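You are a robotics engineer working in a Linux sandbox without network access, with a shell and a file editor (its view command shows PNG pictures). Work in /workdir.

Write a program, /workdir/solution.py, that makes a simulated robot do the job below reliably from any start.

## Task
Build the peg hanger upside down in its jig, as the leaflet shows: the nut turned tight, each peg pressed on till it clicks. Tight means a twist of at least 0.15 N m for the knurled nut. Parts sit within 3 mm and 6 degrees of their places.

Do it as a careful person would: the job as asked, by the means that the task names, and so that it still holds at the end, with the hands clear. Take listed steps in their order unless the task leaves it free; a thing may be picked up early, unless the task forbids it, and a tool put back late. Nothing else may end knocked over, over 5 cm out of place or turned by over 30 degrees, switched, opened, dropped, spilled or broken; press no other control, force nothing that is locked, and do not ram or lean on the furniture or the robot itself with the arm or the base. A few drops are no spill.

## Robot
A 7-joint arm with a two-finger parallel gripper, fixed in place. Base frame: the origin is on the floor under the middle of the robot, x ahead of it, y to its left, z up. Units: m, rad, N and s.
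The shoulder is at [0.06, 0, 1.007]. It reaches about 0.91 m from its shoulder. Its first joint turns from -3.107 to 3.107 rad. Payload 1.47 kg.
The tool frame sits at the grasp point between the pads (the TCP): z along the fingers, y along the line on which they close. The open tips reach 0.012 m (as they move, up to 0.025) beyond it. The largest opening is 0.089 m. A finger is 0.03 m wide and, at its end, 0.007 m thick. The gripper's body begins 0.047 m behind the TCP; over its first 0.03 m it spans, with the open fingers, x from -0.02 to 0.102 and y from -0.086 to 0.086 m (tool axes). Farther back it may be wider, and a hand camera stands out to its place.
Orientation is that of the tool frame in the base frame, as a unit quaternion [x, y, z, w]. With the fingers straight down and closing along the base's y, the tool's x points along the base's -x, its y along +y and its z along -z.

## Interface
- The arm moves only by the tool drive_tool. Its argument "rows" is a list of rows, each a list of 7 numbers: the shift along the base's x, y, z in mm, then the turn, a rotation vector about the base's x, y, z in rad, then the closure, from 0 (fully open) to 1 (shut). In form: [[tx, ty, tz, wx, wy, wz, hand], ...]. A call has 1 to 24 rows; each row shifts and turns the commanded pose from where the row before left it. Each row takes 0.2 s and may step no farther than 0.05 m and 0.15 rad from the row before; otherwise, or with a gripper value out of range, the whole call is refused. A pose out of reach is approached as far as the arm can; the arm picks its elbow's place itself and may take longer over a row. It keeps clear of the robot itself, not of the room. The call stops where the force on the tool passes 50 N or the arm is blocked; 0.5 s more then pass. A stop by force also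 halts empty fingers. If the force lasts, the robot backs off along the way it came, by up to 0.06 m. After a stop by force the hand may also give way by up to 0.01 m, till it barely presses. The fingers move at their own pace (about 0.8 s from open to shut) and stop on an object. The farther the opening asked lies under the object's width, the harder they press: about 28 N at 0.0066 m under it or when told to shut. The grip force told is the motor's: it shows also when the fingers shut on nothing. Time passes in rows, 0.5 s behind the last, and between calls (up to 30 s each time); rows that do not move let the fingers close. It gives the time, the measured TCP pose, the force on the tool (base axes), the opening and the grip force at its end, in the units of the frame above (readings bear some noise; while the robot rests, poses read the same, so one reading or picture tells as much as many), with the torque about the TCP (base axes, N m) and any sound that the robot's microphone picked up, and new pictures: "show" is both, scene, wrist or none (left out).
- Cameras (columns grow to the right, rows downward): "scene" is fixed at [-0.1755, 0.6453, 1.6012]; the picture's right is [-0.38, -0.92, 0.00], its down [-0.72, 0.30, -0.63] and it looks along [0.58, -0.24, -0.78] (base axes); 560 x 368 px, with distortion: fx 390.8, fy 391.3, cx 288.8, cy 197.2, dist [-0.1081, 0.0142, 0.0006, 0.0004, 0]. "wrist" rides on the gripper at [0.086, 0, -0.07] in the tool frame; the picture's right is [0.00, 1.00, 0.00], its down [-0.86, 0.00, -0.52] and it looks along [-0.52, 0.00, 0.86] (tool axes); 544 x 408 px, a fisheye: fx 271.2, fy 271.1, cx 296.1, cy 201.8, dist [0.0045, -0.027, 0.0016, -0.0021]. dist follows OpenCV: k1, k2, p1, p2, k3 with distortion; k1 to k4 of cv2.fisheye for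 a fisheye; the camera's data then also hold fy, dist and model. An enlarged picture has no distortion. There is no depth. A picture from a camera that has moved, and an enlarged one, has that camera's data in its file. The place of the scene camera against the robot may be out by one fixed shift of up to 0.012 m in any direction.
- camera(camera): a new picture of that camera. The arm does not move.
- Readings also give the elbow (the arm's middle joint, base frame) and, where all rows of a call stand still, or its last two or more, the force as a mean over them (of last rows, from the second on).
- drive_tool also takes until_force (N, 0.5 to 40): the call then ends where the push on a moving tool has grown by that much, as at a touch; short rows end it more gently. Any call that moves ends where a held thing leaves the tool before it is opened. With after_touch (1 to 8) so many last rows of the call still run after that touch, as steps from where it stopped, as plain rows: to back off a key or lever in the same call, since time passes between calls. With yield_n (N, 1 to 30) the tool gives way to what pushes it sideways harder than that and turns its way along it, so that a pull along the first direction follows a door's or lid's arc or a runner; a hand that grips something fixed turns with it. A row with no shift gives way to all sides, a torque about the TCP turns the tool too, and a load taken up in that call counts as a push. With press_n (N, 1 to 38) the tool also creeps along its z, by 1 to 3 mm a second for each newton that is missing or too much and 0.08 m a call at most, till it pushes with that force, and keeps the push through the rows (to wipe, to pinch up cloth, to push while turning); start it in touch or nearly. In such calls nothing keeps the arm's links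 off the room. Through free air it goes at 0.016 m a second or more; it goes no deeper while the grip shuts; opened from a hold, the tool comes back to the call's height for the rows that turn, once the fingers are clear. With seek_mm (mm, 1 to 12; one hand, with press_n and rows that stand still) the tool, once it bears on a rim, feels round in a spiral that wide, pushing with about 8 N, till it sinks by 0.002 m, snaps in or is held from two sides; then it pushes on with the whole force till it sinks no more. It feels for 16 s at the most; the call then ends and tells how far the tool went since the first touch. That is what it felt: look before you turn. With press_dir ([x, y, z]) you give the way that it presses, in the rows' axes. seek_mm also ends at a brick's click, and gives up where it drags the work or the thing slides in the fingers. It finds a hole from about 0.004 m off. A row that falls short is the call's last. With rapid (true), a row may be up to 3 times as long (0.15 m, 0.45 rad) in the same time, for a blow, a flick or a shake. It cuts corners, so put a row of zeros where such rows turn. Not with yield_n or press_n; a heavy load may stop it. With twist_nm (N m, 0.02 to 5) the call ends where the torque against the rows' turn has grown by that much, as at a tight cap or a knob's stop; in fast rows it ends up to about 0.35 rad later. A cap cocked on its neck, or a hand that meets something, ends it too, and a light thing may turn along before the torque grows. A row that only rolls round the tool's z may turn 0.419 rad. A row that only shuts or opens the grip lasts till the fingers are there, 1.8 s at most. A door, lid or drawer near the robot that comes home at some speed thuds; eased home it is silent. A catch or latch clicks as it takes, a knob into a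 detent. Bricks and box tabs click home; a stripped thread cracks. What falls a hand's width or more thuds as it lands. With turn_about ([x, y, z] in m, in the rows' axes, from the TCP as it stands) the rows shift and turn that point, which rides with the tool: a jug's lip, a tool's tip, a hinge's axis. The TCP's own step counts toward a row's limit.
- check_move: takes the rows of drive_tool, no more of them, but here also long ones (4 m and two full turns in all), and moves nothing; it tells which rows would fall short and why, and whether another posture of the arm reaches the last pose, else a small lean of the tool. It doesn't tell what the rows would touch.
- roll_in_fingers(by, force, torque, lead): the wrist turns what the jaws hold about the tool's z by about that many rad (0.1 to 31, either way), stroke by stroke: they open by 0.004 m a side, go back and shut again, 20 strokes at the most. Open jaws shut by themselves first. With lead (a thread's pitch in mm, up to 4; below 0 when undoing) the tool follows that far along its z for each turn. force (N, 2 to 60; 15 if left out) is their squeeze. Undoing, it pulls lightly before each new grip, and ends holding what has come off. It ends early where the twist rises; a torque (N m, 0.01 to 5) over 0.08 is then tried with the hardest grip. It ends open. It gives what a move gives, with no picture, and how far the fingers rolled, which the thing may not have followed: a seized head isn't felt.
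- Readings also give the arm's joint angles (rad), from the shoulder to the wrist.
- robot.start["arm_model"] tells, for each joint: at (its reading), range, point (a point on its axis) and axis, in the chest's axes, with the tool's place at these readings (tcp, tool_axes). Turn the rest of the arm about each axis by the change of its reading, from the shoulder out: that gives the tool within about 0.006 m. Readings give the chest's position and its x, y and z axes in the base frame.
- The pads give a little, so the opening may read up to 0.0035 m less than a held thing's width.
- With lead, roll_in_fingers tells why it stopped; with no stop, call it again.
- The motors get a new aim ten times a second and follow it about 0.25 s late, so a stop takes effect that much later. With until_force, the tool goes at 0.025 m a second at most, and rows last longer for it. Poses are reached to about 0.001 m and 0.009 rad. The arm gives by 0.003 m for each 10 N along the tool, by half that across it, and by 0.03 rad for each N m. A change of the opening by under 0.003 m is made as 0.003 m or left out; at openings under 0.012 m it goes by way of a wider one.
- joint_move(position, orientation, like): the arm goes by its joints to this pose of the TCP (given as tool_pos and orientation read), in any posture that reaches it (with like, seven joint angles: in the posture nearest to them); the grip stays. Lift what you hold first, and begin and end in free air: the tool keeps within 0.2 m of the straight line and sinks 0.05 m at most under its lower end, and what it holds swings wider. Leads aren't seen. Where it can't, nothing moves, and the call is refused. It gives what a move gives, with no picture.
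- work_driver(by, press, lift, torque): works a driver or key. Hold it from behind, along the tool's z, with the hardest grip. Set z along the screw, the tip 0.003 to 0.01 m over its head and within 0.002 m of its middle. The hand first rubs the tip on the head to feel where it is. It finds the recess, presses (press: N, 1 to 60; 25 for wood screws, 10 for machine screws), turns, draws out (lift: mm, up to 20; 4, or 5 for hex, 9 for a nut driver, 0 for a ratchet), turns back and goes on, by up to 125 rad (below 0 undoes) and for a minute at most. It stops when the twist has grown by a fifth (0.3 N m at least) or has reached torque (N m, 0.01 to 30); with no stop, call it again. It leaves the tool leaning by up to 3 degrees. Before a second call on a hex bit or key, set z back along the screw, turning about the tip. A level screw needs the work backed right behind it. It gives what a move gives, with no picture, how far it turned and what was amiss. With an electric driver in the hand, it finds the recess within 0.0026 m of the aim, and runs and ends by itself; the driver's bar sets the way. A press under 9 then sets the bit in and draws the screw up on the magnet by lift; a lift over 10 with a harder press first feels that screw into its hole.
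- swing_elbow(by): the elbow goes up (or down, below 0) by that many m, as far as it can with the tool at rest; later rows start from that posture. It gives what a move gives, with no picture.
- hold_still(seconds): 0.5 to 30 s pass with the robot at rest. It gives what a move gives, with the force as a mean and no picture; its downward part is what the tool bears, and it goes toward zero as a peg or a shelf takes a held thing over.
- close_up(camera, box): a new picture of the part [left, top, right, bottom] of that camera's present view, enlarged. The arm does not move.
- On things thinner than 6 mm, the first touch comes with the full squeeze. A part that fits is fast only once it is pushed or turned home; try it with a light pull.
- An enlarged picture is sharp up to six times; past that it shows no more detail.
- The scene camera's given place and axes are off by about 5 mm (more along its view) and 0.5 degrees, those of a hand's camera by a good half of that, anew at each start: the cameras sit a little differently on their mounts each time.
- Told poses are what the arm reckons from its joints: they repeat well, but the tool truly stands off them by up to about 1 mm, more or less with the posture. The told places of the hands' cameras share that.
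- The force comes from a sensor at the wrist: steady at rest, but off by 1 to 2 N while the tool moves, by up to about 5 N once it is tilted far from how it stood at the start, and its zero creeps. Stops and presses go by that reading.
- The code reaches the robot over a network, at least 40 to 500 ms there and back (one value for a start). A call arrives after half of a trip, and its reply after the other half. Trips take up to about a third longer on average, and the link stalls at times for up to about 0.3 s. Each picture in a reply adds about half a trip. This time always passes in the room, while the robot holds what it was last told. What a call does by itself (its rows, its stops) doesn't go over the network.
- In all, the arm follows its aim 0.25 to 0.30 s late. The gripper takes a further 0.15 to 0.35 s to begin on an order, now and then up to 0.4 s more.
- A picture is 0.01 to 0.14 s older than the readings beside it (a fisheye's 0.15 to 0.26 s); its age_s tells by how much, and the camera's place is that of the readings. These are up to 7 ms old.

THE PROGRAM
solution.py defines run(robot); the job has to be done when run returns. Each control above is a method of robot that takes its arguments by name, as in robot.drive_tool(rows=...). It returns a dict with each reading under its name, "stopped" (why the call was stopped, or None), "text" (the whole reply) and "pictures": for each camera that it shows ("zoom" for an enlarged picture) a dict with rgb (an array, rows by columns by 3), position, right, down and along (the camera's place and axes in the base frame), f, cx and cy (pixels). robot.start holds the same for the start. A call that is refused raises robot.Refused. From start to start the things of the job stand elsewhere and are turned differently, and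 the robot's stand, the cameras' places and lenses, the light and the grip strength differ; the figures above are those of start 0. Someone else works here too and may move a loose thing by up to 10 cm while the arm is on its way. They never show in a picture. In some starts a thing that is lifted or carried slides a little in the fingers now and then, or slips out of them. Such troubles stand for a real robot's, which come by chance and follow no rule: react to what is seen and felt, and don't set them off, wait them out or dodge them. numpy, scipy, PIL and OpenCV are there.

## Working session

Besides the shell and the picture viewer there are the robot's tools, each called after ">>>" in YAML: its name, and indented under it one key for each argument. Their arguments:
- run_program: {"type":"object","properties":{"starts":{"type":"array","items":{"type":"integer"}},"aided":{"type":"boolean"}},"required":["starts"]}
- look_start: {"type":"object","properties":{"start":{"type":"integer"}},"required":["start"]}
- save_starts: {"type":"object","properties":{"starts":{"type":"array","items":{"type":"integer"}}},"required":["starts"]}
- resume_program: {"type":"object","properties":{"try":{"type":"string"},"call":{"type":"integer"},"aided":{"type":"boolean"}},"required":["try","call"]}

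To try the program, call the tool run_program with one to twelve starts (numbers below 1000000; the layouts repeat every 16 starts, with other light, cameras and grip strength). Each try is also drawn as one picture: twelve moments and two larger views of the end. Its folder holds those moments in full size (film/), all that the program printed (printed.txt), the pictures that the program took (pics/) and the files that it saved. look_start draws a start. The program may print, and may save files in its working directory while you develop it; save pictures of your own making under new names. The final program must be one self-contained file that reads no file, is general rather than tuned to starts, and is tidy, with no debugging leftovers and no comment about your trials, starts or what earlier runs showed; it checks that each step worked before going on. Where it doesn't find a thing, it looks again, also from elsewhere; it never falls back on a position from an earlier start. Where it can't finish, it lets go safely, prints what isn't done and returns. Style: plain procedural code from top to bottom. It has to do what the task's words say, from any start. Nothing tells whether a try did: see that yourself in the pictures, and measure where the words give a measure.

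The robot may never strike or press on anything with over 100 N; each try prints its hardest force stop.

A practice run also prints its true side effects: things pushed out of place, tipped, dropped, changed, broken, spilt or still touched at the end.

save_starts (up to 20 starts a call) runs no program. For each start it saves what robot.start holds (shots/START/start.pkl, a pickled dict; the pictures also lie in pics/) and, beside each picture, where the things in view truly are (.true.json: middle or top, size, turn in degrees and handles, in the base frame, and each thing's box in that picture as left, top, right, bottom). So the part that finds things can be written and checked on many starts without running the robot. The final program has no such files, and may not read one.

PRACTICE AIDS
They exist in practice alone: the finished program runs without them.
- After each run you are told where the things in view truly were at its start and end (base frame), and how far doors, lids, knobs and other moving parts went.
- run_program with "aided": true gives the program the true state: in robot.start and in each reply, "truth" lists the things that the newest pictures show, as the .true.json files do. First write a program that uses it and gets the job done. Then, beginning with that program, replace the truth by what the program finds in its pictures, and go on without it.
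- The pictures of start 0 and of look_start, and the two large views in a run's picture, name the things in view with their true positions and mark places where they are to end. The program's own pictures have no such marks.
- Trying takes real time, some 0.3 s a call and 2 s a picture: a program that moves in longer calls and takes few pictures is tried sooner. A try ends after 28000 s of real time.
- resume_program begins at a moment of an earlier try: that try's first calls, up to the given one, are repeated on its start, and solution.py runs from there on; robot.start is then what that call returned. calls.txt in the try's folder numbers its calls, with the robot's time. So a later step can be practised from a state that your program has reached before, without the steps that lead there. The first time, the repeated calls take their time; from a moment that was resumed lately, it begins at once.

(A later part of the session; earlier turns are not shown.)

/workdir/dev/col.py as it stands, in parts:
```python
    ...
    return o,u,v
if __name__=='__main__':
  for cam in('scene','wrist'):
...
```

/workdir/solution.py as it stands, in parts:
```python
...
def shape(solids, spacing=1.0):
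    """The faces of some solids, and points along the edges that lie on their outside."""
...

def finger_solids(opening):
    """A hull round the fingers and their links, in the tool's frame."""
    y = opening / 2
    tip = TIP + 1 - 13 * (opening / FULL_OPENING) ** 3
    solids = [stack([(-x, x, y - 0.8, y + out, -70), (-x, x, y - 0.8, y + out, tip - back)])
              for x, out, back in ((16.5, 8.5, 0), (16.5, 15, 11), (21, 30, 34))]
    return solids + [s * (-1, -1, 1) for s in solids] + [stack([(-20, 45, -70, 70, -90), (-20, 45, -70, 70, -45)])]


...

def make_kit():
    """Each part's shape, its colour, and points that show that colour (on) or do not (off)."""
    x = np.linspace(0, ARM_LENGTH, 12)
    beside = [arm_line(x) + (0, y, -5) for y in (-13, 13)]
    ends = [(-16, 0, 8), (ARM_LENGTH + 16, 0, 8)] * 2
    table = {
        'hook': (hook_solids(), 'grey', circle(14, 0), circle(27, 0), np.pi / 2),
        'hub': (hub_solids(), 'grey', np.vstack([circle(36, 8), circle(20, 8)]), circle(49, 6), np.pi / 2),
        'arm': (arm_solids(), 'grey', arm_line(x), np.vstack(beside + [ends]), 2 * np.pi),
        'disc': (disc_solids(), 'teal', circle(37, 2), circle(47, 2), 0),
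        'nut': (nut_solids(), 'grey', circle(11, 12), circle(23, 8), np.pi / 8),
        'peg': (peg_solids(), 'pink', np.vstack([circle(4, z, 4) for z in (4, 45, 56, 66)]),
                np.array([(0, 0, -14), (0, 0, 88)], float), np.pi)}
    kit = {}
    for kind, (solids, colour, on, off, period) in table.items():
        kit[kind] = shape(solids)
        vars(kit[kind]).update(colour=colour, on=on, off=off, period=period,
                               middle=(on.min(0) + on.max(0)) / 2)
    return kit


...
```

>>> run_program:
  starts: [5,0,6]
  aided: true

```text
start 5: the program ran to its end; ended at 167 s after 72 calls; force stops 0; side effects: none; picture: runs/008_start5/film.png
truly, at the start (base frame, m): slotted hub middle [0.562, -0.197, 0.777], turned -90.0 degrees; curved hanger arm middle [0.589, 0.286, 0.772], turned -103.0 degrees; curved hanger arm middle [0.554, 0.286, 0.772], turned -103.0 degrees; curved hanger arm middle [0.519, 0.286, 0.772], turned -103.0 degrees; curved hanger arm middle [0.484, 0.286, 0.772], turned -103.0 degrees; curved hanger arm middle [0.449, 0.286, 0.772], turned -103.0 degrees; curved hanger arm middle [0.414, 0.286, 0.772], turned -103.0 degrees; curved hanger arm middle [0.379, 0.286, 0.772], turned -103.0 degrees; curved hanger arm middle [0.344, 0.286, 0.772], turned -103.0 degrees; clamp disc middle [0.562, -0.295, 0.769], turned -90.0 degrees; clothes peg middle [0.412, -0.165, 0.796], turned -90.0 degrees; clothes peg middle [0.412, -0.215, 0.796], turned -90.0 degrees; clothes peg middle [0.412, -0.265, 0.796], turned -90.0 degrees; clothes peg middle [0.412, -0.315, 0.796], turned -90.0 degrees; clothes peg middle [0.342, -0.165, 0.796], turned -90.0 degrees; clothes peg middle [0.342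, -0.215, 0.796], turned -90.0 degrees
truly, at the end (base frame, m): slotted hub middle [0.461, 0.025, 0.836], turned -89.0 degrees; curved hanger arm middle [0.589, 0.286, 0.772], turned -103.0 degrees; curved hanger arm middle [0.554, 0.286, 0.772], turned -103.0 degrees; curved hanger arm middle [0.519, 0.286, 0.772], turned -103.0 degrees; curved hanger arm middle [0.484, 0.286, 0.772], turned -103.0 degrees; curved hanger arm middle [0.449, 0.286, 0.772], turned -103.0 degrees; curved hanger arm middle [0.414, 0.286, 0.772], turned -103.0 degrees; curved hanger arm middle [0.379, 0.286, 0.772], turned -103.0 degrees; curved hanger arm middle [0.535, 0.038, 0.835], turned 0.0 degrees; clamp disc middle [0.562, -0.295, 0.769], turned -90.0 degrees; clothes peg middle [0.412, -0.165, 0.796], turned -90.0 degrees; clothes peg middle [0.412, -0.215, 0.796], turned -90.0 degrees; clothes peg middle [0.412, -0.265, 0.796], turned -90.0 degrees; clothes peg middle [0.412, -0.315, 0.796], turned -90.0 degrees; clothes peg middle [0.342, -0.165, 0.796], turned -90.0 degrees; clothes peg middle [0.342, -0.215, 0.796], turned -90.0 degrees
90.7|  297]    hold firm 0.9 [-0.35 -0.05  0.73  0.82  0.9   0.21] slid 0.89 [-0.4  -0.03  0.35  1.11  3.28  0.35] opening 9.2
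[  90.7|  297]    hub 0.87 [-0.05 -0.01 -0.07 -0.09 -0.27  0.  ]
[  92.2|  301]    line_up miss [-0.04 -0.4  -0.  ]
[  95.4|  323]    set_down gap 1.82 lateral [0.08 0.2 ] force [-0.4 -0.4  1.1] stopped in row 12: the force on the tool changed by as much as was asked; the commanded pose now lies on the row's line, as far along as the tool got
[  98.1|  336]    arm 0.91 [ 0.06  0.55  1.72  0.14  0.42 -0.72]
[  98.1|  336] == arm 7
[  98.1|  336]    grip arm room 20.82 lean 0.0
[ 107.5|  359]    close look 0.22 [-2.47 -7.43 -0.02  0.01 -0.01  1.85]
[ 109.7|  365] survey hub []
[ 109.7|  369] survey arm [(375.0, 285.0, -88), (410.0, 285.0, -88), (481.0, 285.0, -88), (445.0, 285.0, -88), (317.0, 329.0, 81), (468.0, 292.0, 111), (318.0, 343.0, 95), (317.0, 305.0, 86), (468.0, 282.0, 112)]
[ 109.7|  369] survey disc []
[ 109.7|  369] survey nut []
[ 109.7|  369] survey peg []
arm: the arm is no longer where it was
[ 109.7|  376] == arm 7
[ 109.7|  376]    grip arm room -7.04 lean 0.0
[ 120.3|  392]    close look 0.3 [ 2.56 -3.47  0.2  -0.02  0.02  6.05]
[ 127.7|  409] survey hub []
[ 127.7|  412] survey arm [(375.0, 285.0, -88), (410.0, 285.0, -88), (445.0, 285.0, -88), (481.0, 285.0, -88), (317.0, 321.0, 94), (321.0, 300.0, 92), (462.0, 279.0, 126), (317.0, 337.0, 95)]
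[ 127.7|  412] survey disc []
[ 127.7|  412] survey nut []
[ 127.7|  412] survey peg []
arm: the arm is no longer where it was
[ 127.7|  420] == arm 7
[ 127.7|  420]    grip arm room -6.74 lean 0.0
[ 138.5|  438]    close look 0.3 [ 4.72  2.26 -0.02  0.02  0.03  1.14]
[ 145.8|  457] survey hub []
[ 145.8|  460] survey arm [(375.0, 285.0, -88), (410.0, 285.0, -88), (445.0, 285.0, -88), (480.0, 285.0, -88), (318.0, 303.0, 87), (468.0, 289.0, 70)]
[ 145.8|  460] survey disc []
[ 145.8|  460] survey nut []
[ 145.8|  460] survey peg []
arm: the arm is no longer where it was
[ 145.8|  467] == arm 7
[ 145.8|  467]    grip arm room 17.43 lean 0.0
[ 156.1|  483]    close look 0.26 [ 4.25 -3.94  0.17  0.    0.02  6.58]
[ 163.5|  499] survey hub []
[ 163.5|  502] survey arm [(375.0, 285.0, -88), (411.0, 285.0, -88), (446.0, 285.0, -88), (481.0, 285.0, -88), (318.0, 321.0, 94), (462.0, 279.0, 126), (319.0, 300.0, 93)]
[ 163.5|  502] survey disc []
[ 163.5|  502] survey nut []
[ 163.5|  502] survey peg []
arm: the arm is no longer where it was
Not finished: arm failed again and again

start 0: the program ran to its end; ended at 149 s after 63 calls; force stops 0; side effects: none; picture: runs/008_start0/film.png
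truly, at the start (base frame, m): slotted hub middle [0.643, 0.364, 0.777], turned -45.0 degrees; curved hanger arm middle [0.321, 0.725, 0.772], turned -58.0 degrees; curved hanger arm middle [0.296, 0.7, 0.772], turned -58.0 degrees; curved hanger arm middle [0.271, 0.675, 0.772], turned -58.0 degrees; curved hanger arm middle [0.247, 0.651, 0.772], turned -58.0 degrees; curved hanger arm middle [0.222, 0.626, 0.772], turned -58.0 degrees; curved hanger arm middle [0.197, 0.601, 0.772], turned -58.0 degrees; curved hanger arm middle [0.172, 0.576, 0.772], turned -58.0 degrees; curved hanger arm middle [0.148, 0.552, 0.772], turned -58.0 degrees; clamp disc middle [0.712, 0.295, 0.769], turned -45.0 degrees; clothes peg middle [0.514, 0.281, 0.796], turned -45.0 degrees; clothes peg middle [0.549, 0.245, 0.796], turned -45.0 degrees; clothes peg middle [0.585, 0.21, 0.796], turned -45.0 degrees; clothes peg middle [0.62, 0.175, 0.796], turned -45.0 degrees; clothes peg middle [0.465, 0.231, 0.796], turned -45.0 degrees; clothes peg middle [0.5, 0.196, 0.796], turned -45.0 degrees
truly, at the end (base frame, m): slotted hub middle [0.414, 0.449, 0.836], turned -45.0 degrees; curved hanger arm middle [0.321, 0.725, 0.772], turned -58.0 degrees; curved hanger arm middle [0.296, 0.7, 0.772], turned -58.0 degrees; curved hanger arm middle [0.271, 0.675, 0.772], turned -58.0 degrees; curved hanger arm middle [0.247, 0.651, 0.772], turned -58.0 degrees; curved hanger arm middle [0.222, 0.626, 0.772], turned -58.0 degrees; curved hanger arm middle [0.197, 0.601, 0.772], turned -58.0 degrees; curved hanger arm middle [0.172, 0.576, 0.772], turned -58.0 degrees; curved hanger arm middle [0.148, 0.552, 0.772], turned -58.0 degrees; clamp disc middle [0.712, 0.295, 0.769], turned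 -45.0 degrees; clothes peg middle [0.514, 0.281, 0.796], turned -45.0 degrees; clothes peg middle [0.549, 0.245, 0.796], turned -45.0 degrees; clothes peg middle [0.585, 0.21, 0.796], turned -45.0 degrees; clothes peg middle [0.62, 0.175, 0.796], turned -45.0 degrees; clothes peg middle [0.465, 0.231, 0.796], turned -45.0 degrees; clothes peg middle [0.5, 0.196, 0.796], turned -45.0 degrees
  set_down gap 0.95 lateral [ 0.08 -0.05] force [ 0.4 -0.6  0.6] stopped in row 21: the force on the tool changed by as much as was asked; the commanded pose now lies on the row's line, as far along as the tool got
[ 104.1|  324]    hub 0.87 [ 0.   -0.45  1.08 -0.25 -0.02  0.27]
[ 104.1|  324] == arm 6
[ 104.1|  324]    grip arm room -7.14 lean 0.0
[ 107.5|  334]    close look 0.2 [-5.45 -8.01  0.19  0.    0.02  2.25]
[ 110.0|  341] survey hub []
[ 110.0|  344] survey arm [(170.0, 573.0, -43), (195.0, 598.0, -43), (219.0, 623.0, -43), (244.0, 648.0, -43), (269.0, 672.0, -43), (145.0, 549.0, -43), (96.0, 566.0, 137), (106.0, 549.0, -47), (263.0, 663.0, 120), (280.0, 692.0, 157), (286.0, 682.0, 168), (235.0, 630.0, 171)]
[ 110.0|  344] survey disc []
[ 110.0|  344] survey nut []
[ 110.0|  344] survey peg []
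arm: the arm is no longer where it was
[ 110.0|  353] == arm 6
[ 110.0|  353]    grip arm room -6.04 lean 0.0
[ 116.1|  360]    close look 0.29 [ 1.72 -4.71  0.1  -0.03  0.02  7.66]
[ 118.6|  366] survey hub []
[ 118.6|  370] survey arm [(170.0, 573.0, -43), (195.0, 598.0, -43), (220.0, 623.0, -43), (245.0, 647.0, -43), (145.0, 548.0, -43), (270.0, 672.0, -43), (95.0, 566.0, 138), (258.0, 667.0, 154), (106.0, 548.0, -43), (129.0, 541.0, 149), (157.0, 569.0, 154)]
[ 118.6|  370] survey disc []
[ 118.6|  370] survey nut []
[ 118.6|  370] survey peg []
arm: the arm is no longer where it was
[ 118.6|  378] == arm 6
[ 118.6|  378]    grip arm room -7.46 lean 0.0
[ 129.3|  394]    close look 0.2 [ 0.7  -9.54  0.01  0.01  0.01  7.29]
[ 136.4|  410] survey hub []
[ 136.4|  414] survey arm [(170.0, 573.0, -43), (195.0, 598.0, -43), (220.0, 623.0, -43), (245.0, 648.0, -43), (270.0, 673.0, -43), (145.0, 548.0, -43), (96.0, 566.0, 141), (107.0, 547.0, -44), (255.0, 668.0, 157), (213.0, 614.0, 121)]
[ 136.4|  414] survey disc []
[ 136.4|  414] survey nut []
[ 136.4|  414] survey peg []
arm: the arm is no longer where it was
[ 136.4|  422] == arm 6
[ 136.4|  422]    grip arm room -7.35 lean 0.0
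[ 142.4|  428]    close look 0.3 [-0.31 -3.72  0.06 -0.01  0.04  6.95]
[ 144.8|  435] survey hub []
[ 144.8|  438] survey arm [(170.0, 573.0, -43), (194.0, 598.0, -43), (219.0, 623.0, -43), (244.0, 648.0, -43), (145.0, 549.0, -43), (269.0, 672.0, -43), (95.0, 566.0, 138), (257.0, 668.0, 154), (106.0, 548.0, -44)]
[ 144.8|  438] survey disc []
[ 144.8|  438] survey nut []
[ 144.8|  438] survey peg []
arm: the arm is no longer where it was
Not finished: arm failed again and again

start 6: the program ran to its end; ended at 115 s after 59 calls; force stops 0; side effects: none; picture: runs/008_start6/film.png
truly, at the start (base frame, m): slotted hub middle [0.562, -0.197, 0.777], turned -90.0 degrees; curved hanger arm middle [0.589, 0.286, 0.772], turned -103.0 degrees; curved hanger arm middle [0.554, 0.286, 0.772], turned -103.0 degrees; curved hanger arm middle [0.519, 0.286, 0.772], turned -103.0 degrees; curved hanger arm middle [0.484, 0.286, 0.772], turned -103.0 degrees; curved hanger arm middle [0.449, 0.286, 0.772], turned -103.0 degrees; curved hanger arm middle [0.414, 0.286, 0.772], turned -103.0 degrees; curved hanger arm middle [0.379, 0.286, 0.772], turned -103.0 degrees; curved hanger arm middle [0.344, 0.286, 0.772], turned -103.0 degrees; clamp disc middle [0.562, -0.295, 0.769], turned -90.0 degrees; clothes peg middle [0.412, -0.165, 0.796], turned -90.0 degrees; clothes peg middle [0.412, -0.215, 0.796], turned -90.0 degrees; clothes peg middle [0.412, -0.265, 0.796], turned -90.0 degrees; clothes peg middle [0.412, -0.315, 0.796], turned -90.0 degrees; clothes peg middle [0.342, -0.165, 0.796], turned -90.0 degrees; clothes peg middle [0.342, -0.215, 0.796], turned -90.0 degrees
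truly, at the end (base frame, m): slotted hub middle [0.46, 0.025, 0.836], turned -90.0 degrees; curved hanger arm middle [0.589, 0.286, 0.772], turned -103.0 degrees; curved hanger arm middle [0.554, 0.286, 0.772], turned -103.0 degrees; curved hanger arm middle [0.519, 0.286, 0.772], turned -103.0 degrees; curved hanger arm middle [0.484, 0.286, 0.772], turned -103.0 degrees; curved hanger arm middle [0.449, 0.286, 0.772], turned -103.0 degrees; curved hanger arm middle [0.414, 0.286, 0.772], turned -103.0 degrees; curved hanger arm middle [0.379, 0.286, 0.772], turned -103.0 degrees; curved hanger arm middle [0.344, 0.286, 0.772], turned -103.0 degrees; clamp disc middle [0.562, -0.295, 0.769], turned -90.0 degrees; clothes peg middle [0.412, -0.165, 0.796], turned -90.0 degrees; clothes peg middle [0.412, -0.215, 0.796], turned -90.0 degrees; clothes peg middle [0.342, -0.165, 0.796], turned -90.0 degrees; clothes peg middle [0.342, -0.215, 0.796], turned -90.0 degrees; clothes peg middle [0.342, -0.265, 0.796], turned -90.0 degrees; knurled nut middle [0.478, -0.247, 0.769], turned -90.0 degrees
.35  0.17  0.    0.06  0.06] opening 25.6
[  70.9|  219]    line_up miss [-0.46  0.08 -0.  ]
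[  71.7|  223]    line_up miss [-0.78  0.06 -0.  ]
[  72.5|  225]    line_up miss [ 0.37 -0.51  0.  ]
[  77.6|  251]    set_down gap 0.54 lateral [-0.12 -0.26] force [-0.6  0.   0.8] stopped in row 21: the force on the tool changed by as much as was asked; the commanded pose now lies on the row's line, as far along as the tool got
[  80.5|  266]    hub 0.89 [-0.27  0.09  0.46  0.16 -0.09 -0.33]
[  80.5|  266] == arm 6
[  80.5|  266]    grip arm room -7.41 lean 0.0
[  86.9|  282]    close look 0.27 [-4.85 -4.95 -0.22 -0.02  0.03  3.29]
[  89.0|  288] survey hub []
[  89.0|  291] survey arm [(374.0, 285.0, -88), (409.0, 285.0, -88), (444.0, 285.0, -88), (479.0, 285.0, -88), (339.0, 285.0, -88), (312.0, 301.0, -95), (318.0, 320.0, 92), (433.0, 283.0, 75)]
[  89.0|  291] survey disc []
[  89.0|  291] survey nut []
[  89.0|  291] survey peg []
arm: the arm is no longer where it was
[  89.0|  298] == arm 6
[  89.0|  298]    grip arm room -5.71 lean 0.0
[  94.0|  304]    close look 0.29 [ 0.56 -1.25 -0.17  0.01  0.03  5.4 ]
[  96.2|  309] survey hub []
[  96.2|  313] survey arm [(375.0, 285.0, -88), (410.0, 285.0, -88), (445.0, 285.0, -88), (480.0, 285.0, -88), (340.0, 285.0, -88), (468.0, 286.0, 72), (317.0, 321.0, 94), (313.0, 302.0, -88)]
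[  96.2|  313] survey disc []
[  96.2|  313] survey nut []
[  96.2|  313] survey peg []
arm: the arm is no longer where it was
[  96.2|  320] == arm 6
[  96.2|  320]    grip arm room -5.3 lean 0.0
[ 101.8|  325]    close look 0.35 [-1.38 -2.48  0.13  0.02  0.01  5.66]
[ 104.0|  333] survey hub []
[ 104.0|  336] survey arm [(375.0, 284.0, -88), (410.0, 284.0, -88), (445.0, 284.0, -88), (480.0, 285.0, -88), (340.0, 284.0, -88), (316.0, 319.0, 95), (469.0, 282.0, 75), (312.0, 299.0, -89)]
[ 104.0|  336] survey disc []
[ 104.0|  336] survey nut []
[ 104.0|  336] survey peg []
arm: the arm is no longer where it was
[ 104.0|  344] == arm 6
[ 104.0|  344]    grip arm room -5.03 lean 0.0
[ 109.3|  350]    close look 0.31 [-1.18 -2.41  0.06  0.01 -0.01  5.94]
[ 111.4|  356] survey hub []
[ 111.4|  359] survey arm [(375.0, 285.0, -88), (410.0, 285.0, -88), (444.0, 285.0, -88), (479.0, 285.0, -88), (340.0, 285.0, -88), (317.0, 319.0, 96), (317.0, 301.0, -82), (464.0, 282.0, 121)]
[ 111.4|  359] survey disc []
[ 111.4|  359] survey nut []
[ 111.4|  359] survey peg []
arm: the arm is no longer where it was
Not finished: arm failed again and again
```

```bash
cd /workdir && cut -c1-260 runs/008_start5/printed.txt | head -50; ls runs/008_start5 runs/008_start5/dbg runs/008_start5/pics | head -120
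```

```text
[   0.0|    1] == finding the jig
[   7.5|   22] first hook [465.07  26.07 816.86]
[  10.8|   30] hook [462.21  24.31 824.18] 91.38 mount [0. 0. 0.] [ 0.03 -0.75 -0.  ]
[  14.6|   41] hook [459.75  25.48 824.12] 90.86 mount [-2.59  0.65  0.  ] [ 0.11 -0.79  0.01]
[  18.2|   51] hook [459.82  25.05 819.52] 90.11 mount [-2.26  1.24  4.53] [ 0.13 -0.78  1.09]
[  21.7|   60] hook [459.74  25.2  819.48] 90.61 mount [-2.4   0.8   4.68] [ 0.01 -0.79  0.61]
[  25.3|   69] hook [459.8   25.25 819.31] 90.41 mount [-2.24  0.57  4.82] [-0.04 -0.87  0.45]
[  32.5|   88] survey hub [(561.0, -197.0, 0)]
[  32.5|   88] survey arm []
[  32.5|   88] survey disc [(561.0, -295.0, 0)]
[  32.5|   89] survey nut [(478.0, -247.0, 3)]
[  32.5|   98] survey peg [(341.0, -215.0, 89), (341.0, -165.0, 93), (412.0, -165.0, 91), (342.0, -265.0, 89), (342.0, -315.0, 91), (412.0, -215.0, 93), (412.0, -315.0, 91), (412.0, -265.0, 87)]
[  47.0|  130] survey hub []
[  47.0|  132] survey arm [(375.0, 285.0, -88), (445.0, 286.0, -89), (410.0, 285.0, -88), (480.0, 285.0, -88), (515.0, 285.0, -88), (550.0, 285.0, -88), (585.0, 285.0, -88), (340.0, 286.0, -88), (589.0, 260.0, -76), (589.0, 314.0, -103), (538.0, 292.0, 70), (5
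[  47.0|  132] survey disc []
[  47.0|  132] survey nut []
[  47.0|  132] survey peg []
[  47.0|  132] == hub
[  47.0|  132]    grip hub room 14.83 lean 0.0
[  52.6|  147]    close look 0.82 [ 0.36  0.06 -0.13 -0.08 -0.02 -0.02]
[  52.6|  147]    grip hub room 14.49 lean 0.0
[  58.8|  172]    gripped 25.7 27.9 [ 0.1 -0.1  0. ]
[  61.7|  186]    hold firm 0.92 [-0.2   0.56 -0.29 -0.17 -0.01  0.1 ] slid 0.92 [-0.2   0.55 -0.29 -0.19 -0.02  0.1 ] opening 25.7
[  63.2|  190]    line_up miss [-0.76  0.57 -0.  ]
[  64.1|  193]    line_up miss [ 0.64 -0.13 -0.  ]
[  65.1|  196]    line_up miss [-0.36  0.37 -0.  ]
[  70.3|  222]    set_down gap 0.62 lateral [ 0.86 -0.37] force [-0.3 -0.1  0.4] stopped in row 21: the force on the tool changed by as much as was asked; the commanded pose now lies on the row's line, as far along as the tool got
[  73.2|  236]    hub 0.86 [-0.61 -0.87  0.75 -0.09  0.18  0.05]
[  73.2|  236] == arm 6
[  73.2|  236]    grip arm room -5.76 lean 0.0
[  76.7|  245]    close look 0.94 [ 0.06 -0.77  0.34  0.08  0.04  0.09]
[  76.7|  245]    grip arm room -5.07 lean 0.0
[  81.7|  261]    gripped 9.2 28.0 [0.1 0.  0.1]
[  90.7|  297]    hold firm 0.9 [-0.35 -0.05  0.73  0.82  0.9   0.21] slid 0.89 [-0.4  -0.03  0.35  1.11  3.28  0.35] opening 9.2
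[  90.7|  297]    hub 0.87 [-0.05 -0.01 -0.07 -0.09 -0.27  0.  ]
[  92.2|  301]    line_up miss [-0.04 -0.4  -0.  ]
[  95.4|  323]    set_down gap 1.82 lateral [0.08 0.2 ] force [-0.4 -0.4  1.1] stopped in row 12: the force on the tool changed by as much as was asked; the commanded pose now lies on the row's line, as far along as the tool got
[  98.1|  336]    arm 0.91 [ 0.06  0.55  1.72  0.14  0.42 -0.72]
[  98.1|  336] == arm 7
[  98.1|  336]    grip arm room 20.82 lean 0.0
[ 107.5|  359]    close look 0.22 [-2.47 -7.43 -0.02  0.01 -0.01  1.85]
[ 109.7|  365] survey hub []
[ 109.7|  369] survey arm [(375.0, 285.0, -88), (410.0, 285.0, -88), (481.0, 285.0, -88), (445.0, 285.0, -88), (317.0, 329.0, 81), (468.0, 292.0, 111), (318.0, 343.0, 95), (317.0, 305.0, 86), (468.0, 282.0, 112)]
[ 109.7|  369] survey disc []
[ 109.7|  369] survey nut []
[ 109.7|  369] survey peg []
arm: the arm is no longer where it was
[ 109.7|  376] == arm 7
[ 109.7|  376]    grip arm room -7.04 lean 0.0
[ 120.3|  392]    close look 0.3 [ 2.56 -3.47  0.2  -0.02  0.02  6.05]
runs/008_start5:
calls.txt
dbg
film
film.png
pics
printed.txt
solution.py

runs/008_start5/dbg:
fits.pkl
v001.pkl
v002.pkl
v003.pkl
v004.pkl
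v005.pkl
v006.pkl
v007.pkl
v008.pkl
v009.pkl
v010.pkl
v011.pkl
v012.pkl
v013.pkl
v014.pkl
v015.pkl
v016.pkl
v017.pkl
v018.pkl
v019.pkl
v020.pkl
v021.pkl
v022.pkl

runs/008_start5/pics:
000_scene.json
000_scene.png
000_wrist.json
000_wrist.png
003_zoom.json
003_zoom.png
006_zoom.json
006_zoom.png
009_zoom.json
009_zoom.png
011_zoom.json
011_zoom.png
014_zoom.json
014_zoom.png
016_zoom.json
016_zoom.png
020_zoom.json
020_zoom.png
023_zoom.json
023_zoom.png
026_zoom.json
026_zoom.png
032_zoom.json
032_zoom.png
041_zoom.json
041_zoom.png
044_zoom.json
044_zoom.png
052_zoom.json
052_zoom.png
058_zoom.json
058_zoom.png
062_zoom.json
062_zoom.png
065_zoom.json
065_zoom.png
066_wrist.json
066_wrist.png
070_zoom.json
070_zoom.png
074_zoom.json
074_zoom.png
075_wrist.json
075_wrist.png
079_zoom.json
079_zoom.png
083_zoom.json
083_zoom.png
084_wrist.json
084_wrist.png
088_zoom.json
088_zoom.png
092_zoom.json
092_zoom.png
093_wrist.json
093_wrist.png
```

View /workdir/runs/008_start5/film.png

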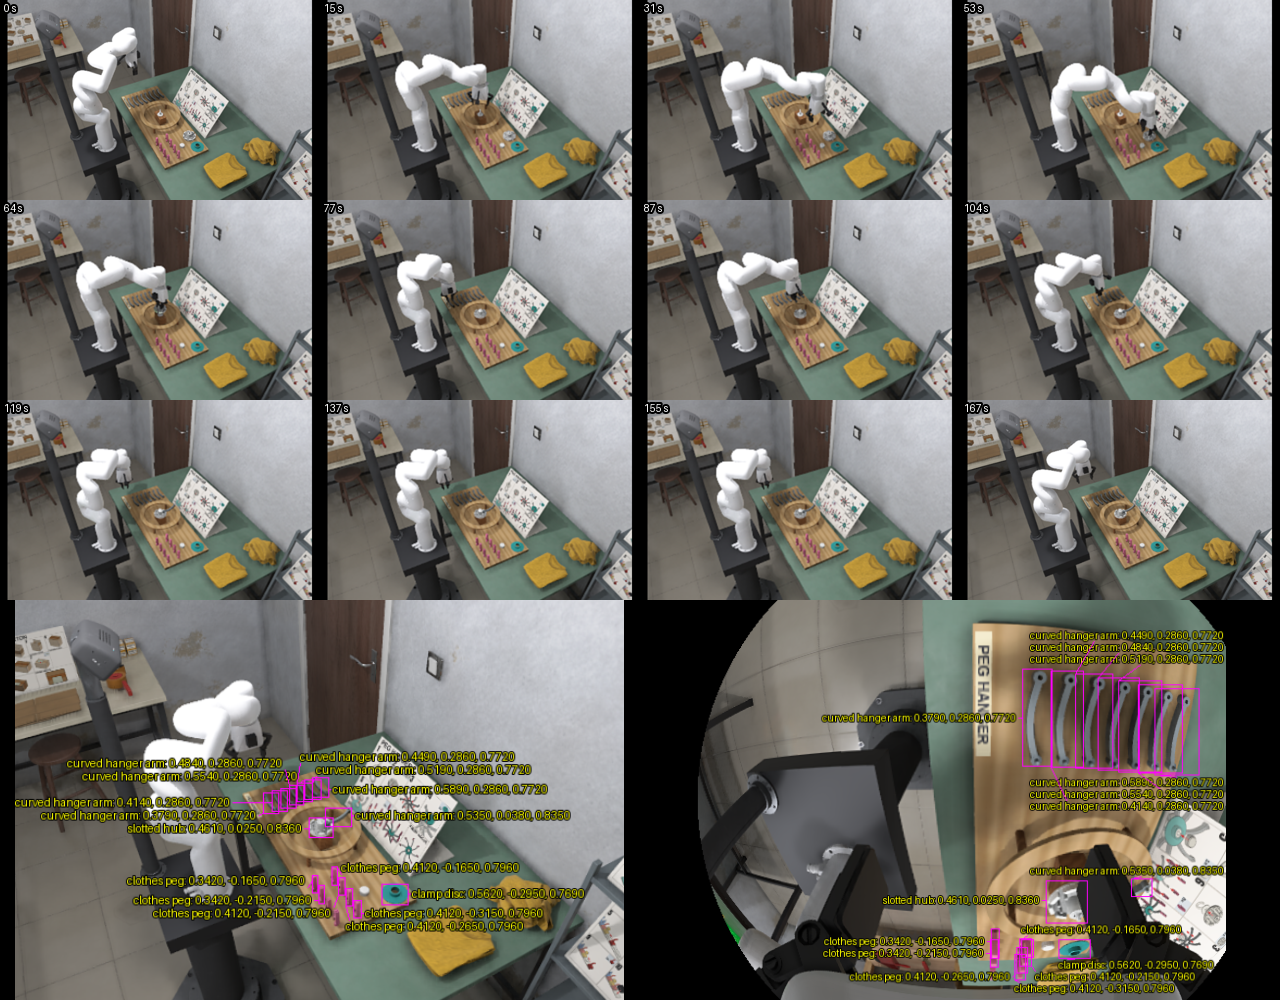

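```bash
cd /workdir && cat > dev/rv.py <<'E'
"""helpers to reload a run's views offline"""
import sys,glob,pickle,json,time
import numpy as np, cv2
from PIL import Image
def load(run):
    g={}
    exec(open('/workdir/solution.py').read(),g)
    g['S'].kit=g['make_kit'](); g['DBG'].quiet=True
    return g
def zooms(run): return sorted(glob.glob(f'/workdir/runs/{run}/pics/*_zoom.png'),key=lambda f:int(f.split('/')[-1].split('_')[0]))
def fits(run):
    out=[]
    try:
        with open(f'/workdir/runs/{run}/dbg/fits.pkl','rb') as f:
            while True: out.append(pickle.load(f))
    except (EOFError,FileNotFoundError): pass
    return out
def get_view(g,run,n,state=True):
    m=pickle.load(open(f'/workdir/runs/{run}/dbg/v{n:03d}.pkl','rb'))
    rgb=np.array(Image.open(zooms(run)[n-1]).convert('RGB'))
    C=m['camera']
    v=g['view_of'](dict(rgb=rgb,f=m['f'],cx=m['centre'][0],cy=m['centre'][1],right=C[:3,0],down=C[:3,1],along=C[:3,2],position=C[:3,3]/1000))
    v.tool,v.told=m['tool'],m['told']; v.rgb=rgb
    v.fingers=(g['shape'](g['finger_solids'](m['opening']),50),v.tool)
    if state:
        vars(g['S']).update(m['state'])
    return v
def draw(rgb,items,scale=1):
    im=cv2.resize(rgb,None,fx=scale,fy=scale,interpolation=cv2.INTER_CUBIC)
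    for uv,ok in items:
        for (u,v),o in zip(uv,ok):
            x,y=int(round((u+.5)*scale-.5)),int(round((v+.5)*scale-.5))
            if 0<=x<im.shape[1] and 0<=y<im.shape[0]: im[y:y+1+(scale>1),x:x+1+(scale>1)]=(0,255,0) if o else (255,0,0)
    return im
def sheet(ims,cols,out,size=None):
    h=max(i.shape[0] for i in ims); w=max(i.shape[1] for i in ims)
    W=np.zeros((h*((len(ims)+cols-1)//cols),w*cols,3),np.uint8)
    for k,i in enumerate(ims): W[k//cols*h:k//cols*h+i.shape[0],k%cols*w:k%cols*w+i.shape[1]]=i
    if size: W=cv2.resize(W,None,fx=size/w,fy=size/w,interpolation=cv2.INTER_AREA)
    Image.fromarray(W).save(out)
if __name__=='__main__':
    # rv.py run cols mode n1 n2 ...   (mode: f = with fits, p = plain; cN = call number)
    run,cols,mode=sys.argv[1],int(sys.argv[2]),sys.argv[3]
    F=fits(run); Z=zooms(run); ims=[]
    for a in sys.argv[4:]:
        n=int(a) if int(a)>0 else len(Z)+1+int(a)
        rgb=np.array(Image.open(Z[n-1]).convert('RGB'))
        im=draw(rgb,[(f['uv'],f['ok']) for f in F if f['n']==n] if mode[0]=='f' else [],2 if '2' in mode else 1)
        im=np.ascontiguousarray(im)
        cv2.putText(im,f"{n} {Z[n-1].split('/')[-1]} "+' '.join(f"{f['kind']}{f['share']:.2f}" for f in F if f['n']==n)[:60],(3,12),0,.42,(255,255,0))
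        ims.append(im)
    sheet(ims,cols,'/workdir/pics/a.png',400 if 's' in mode else None)
E
python3 dev/rv.py 008_start5 3 f 8 10 11 12 13 14
```

```text
(no output)
```

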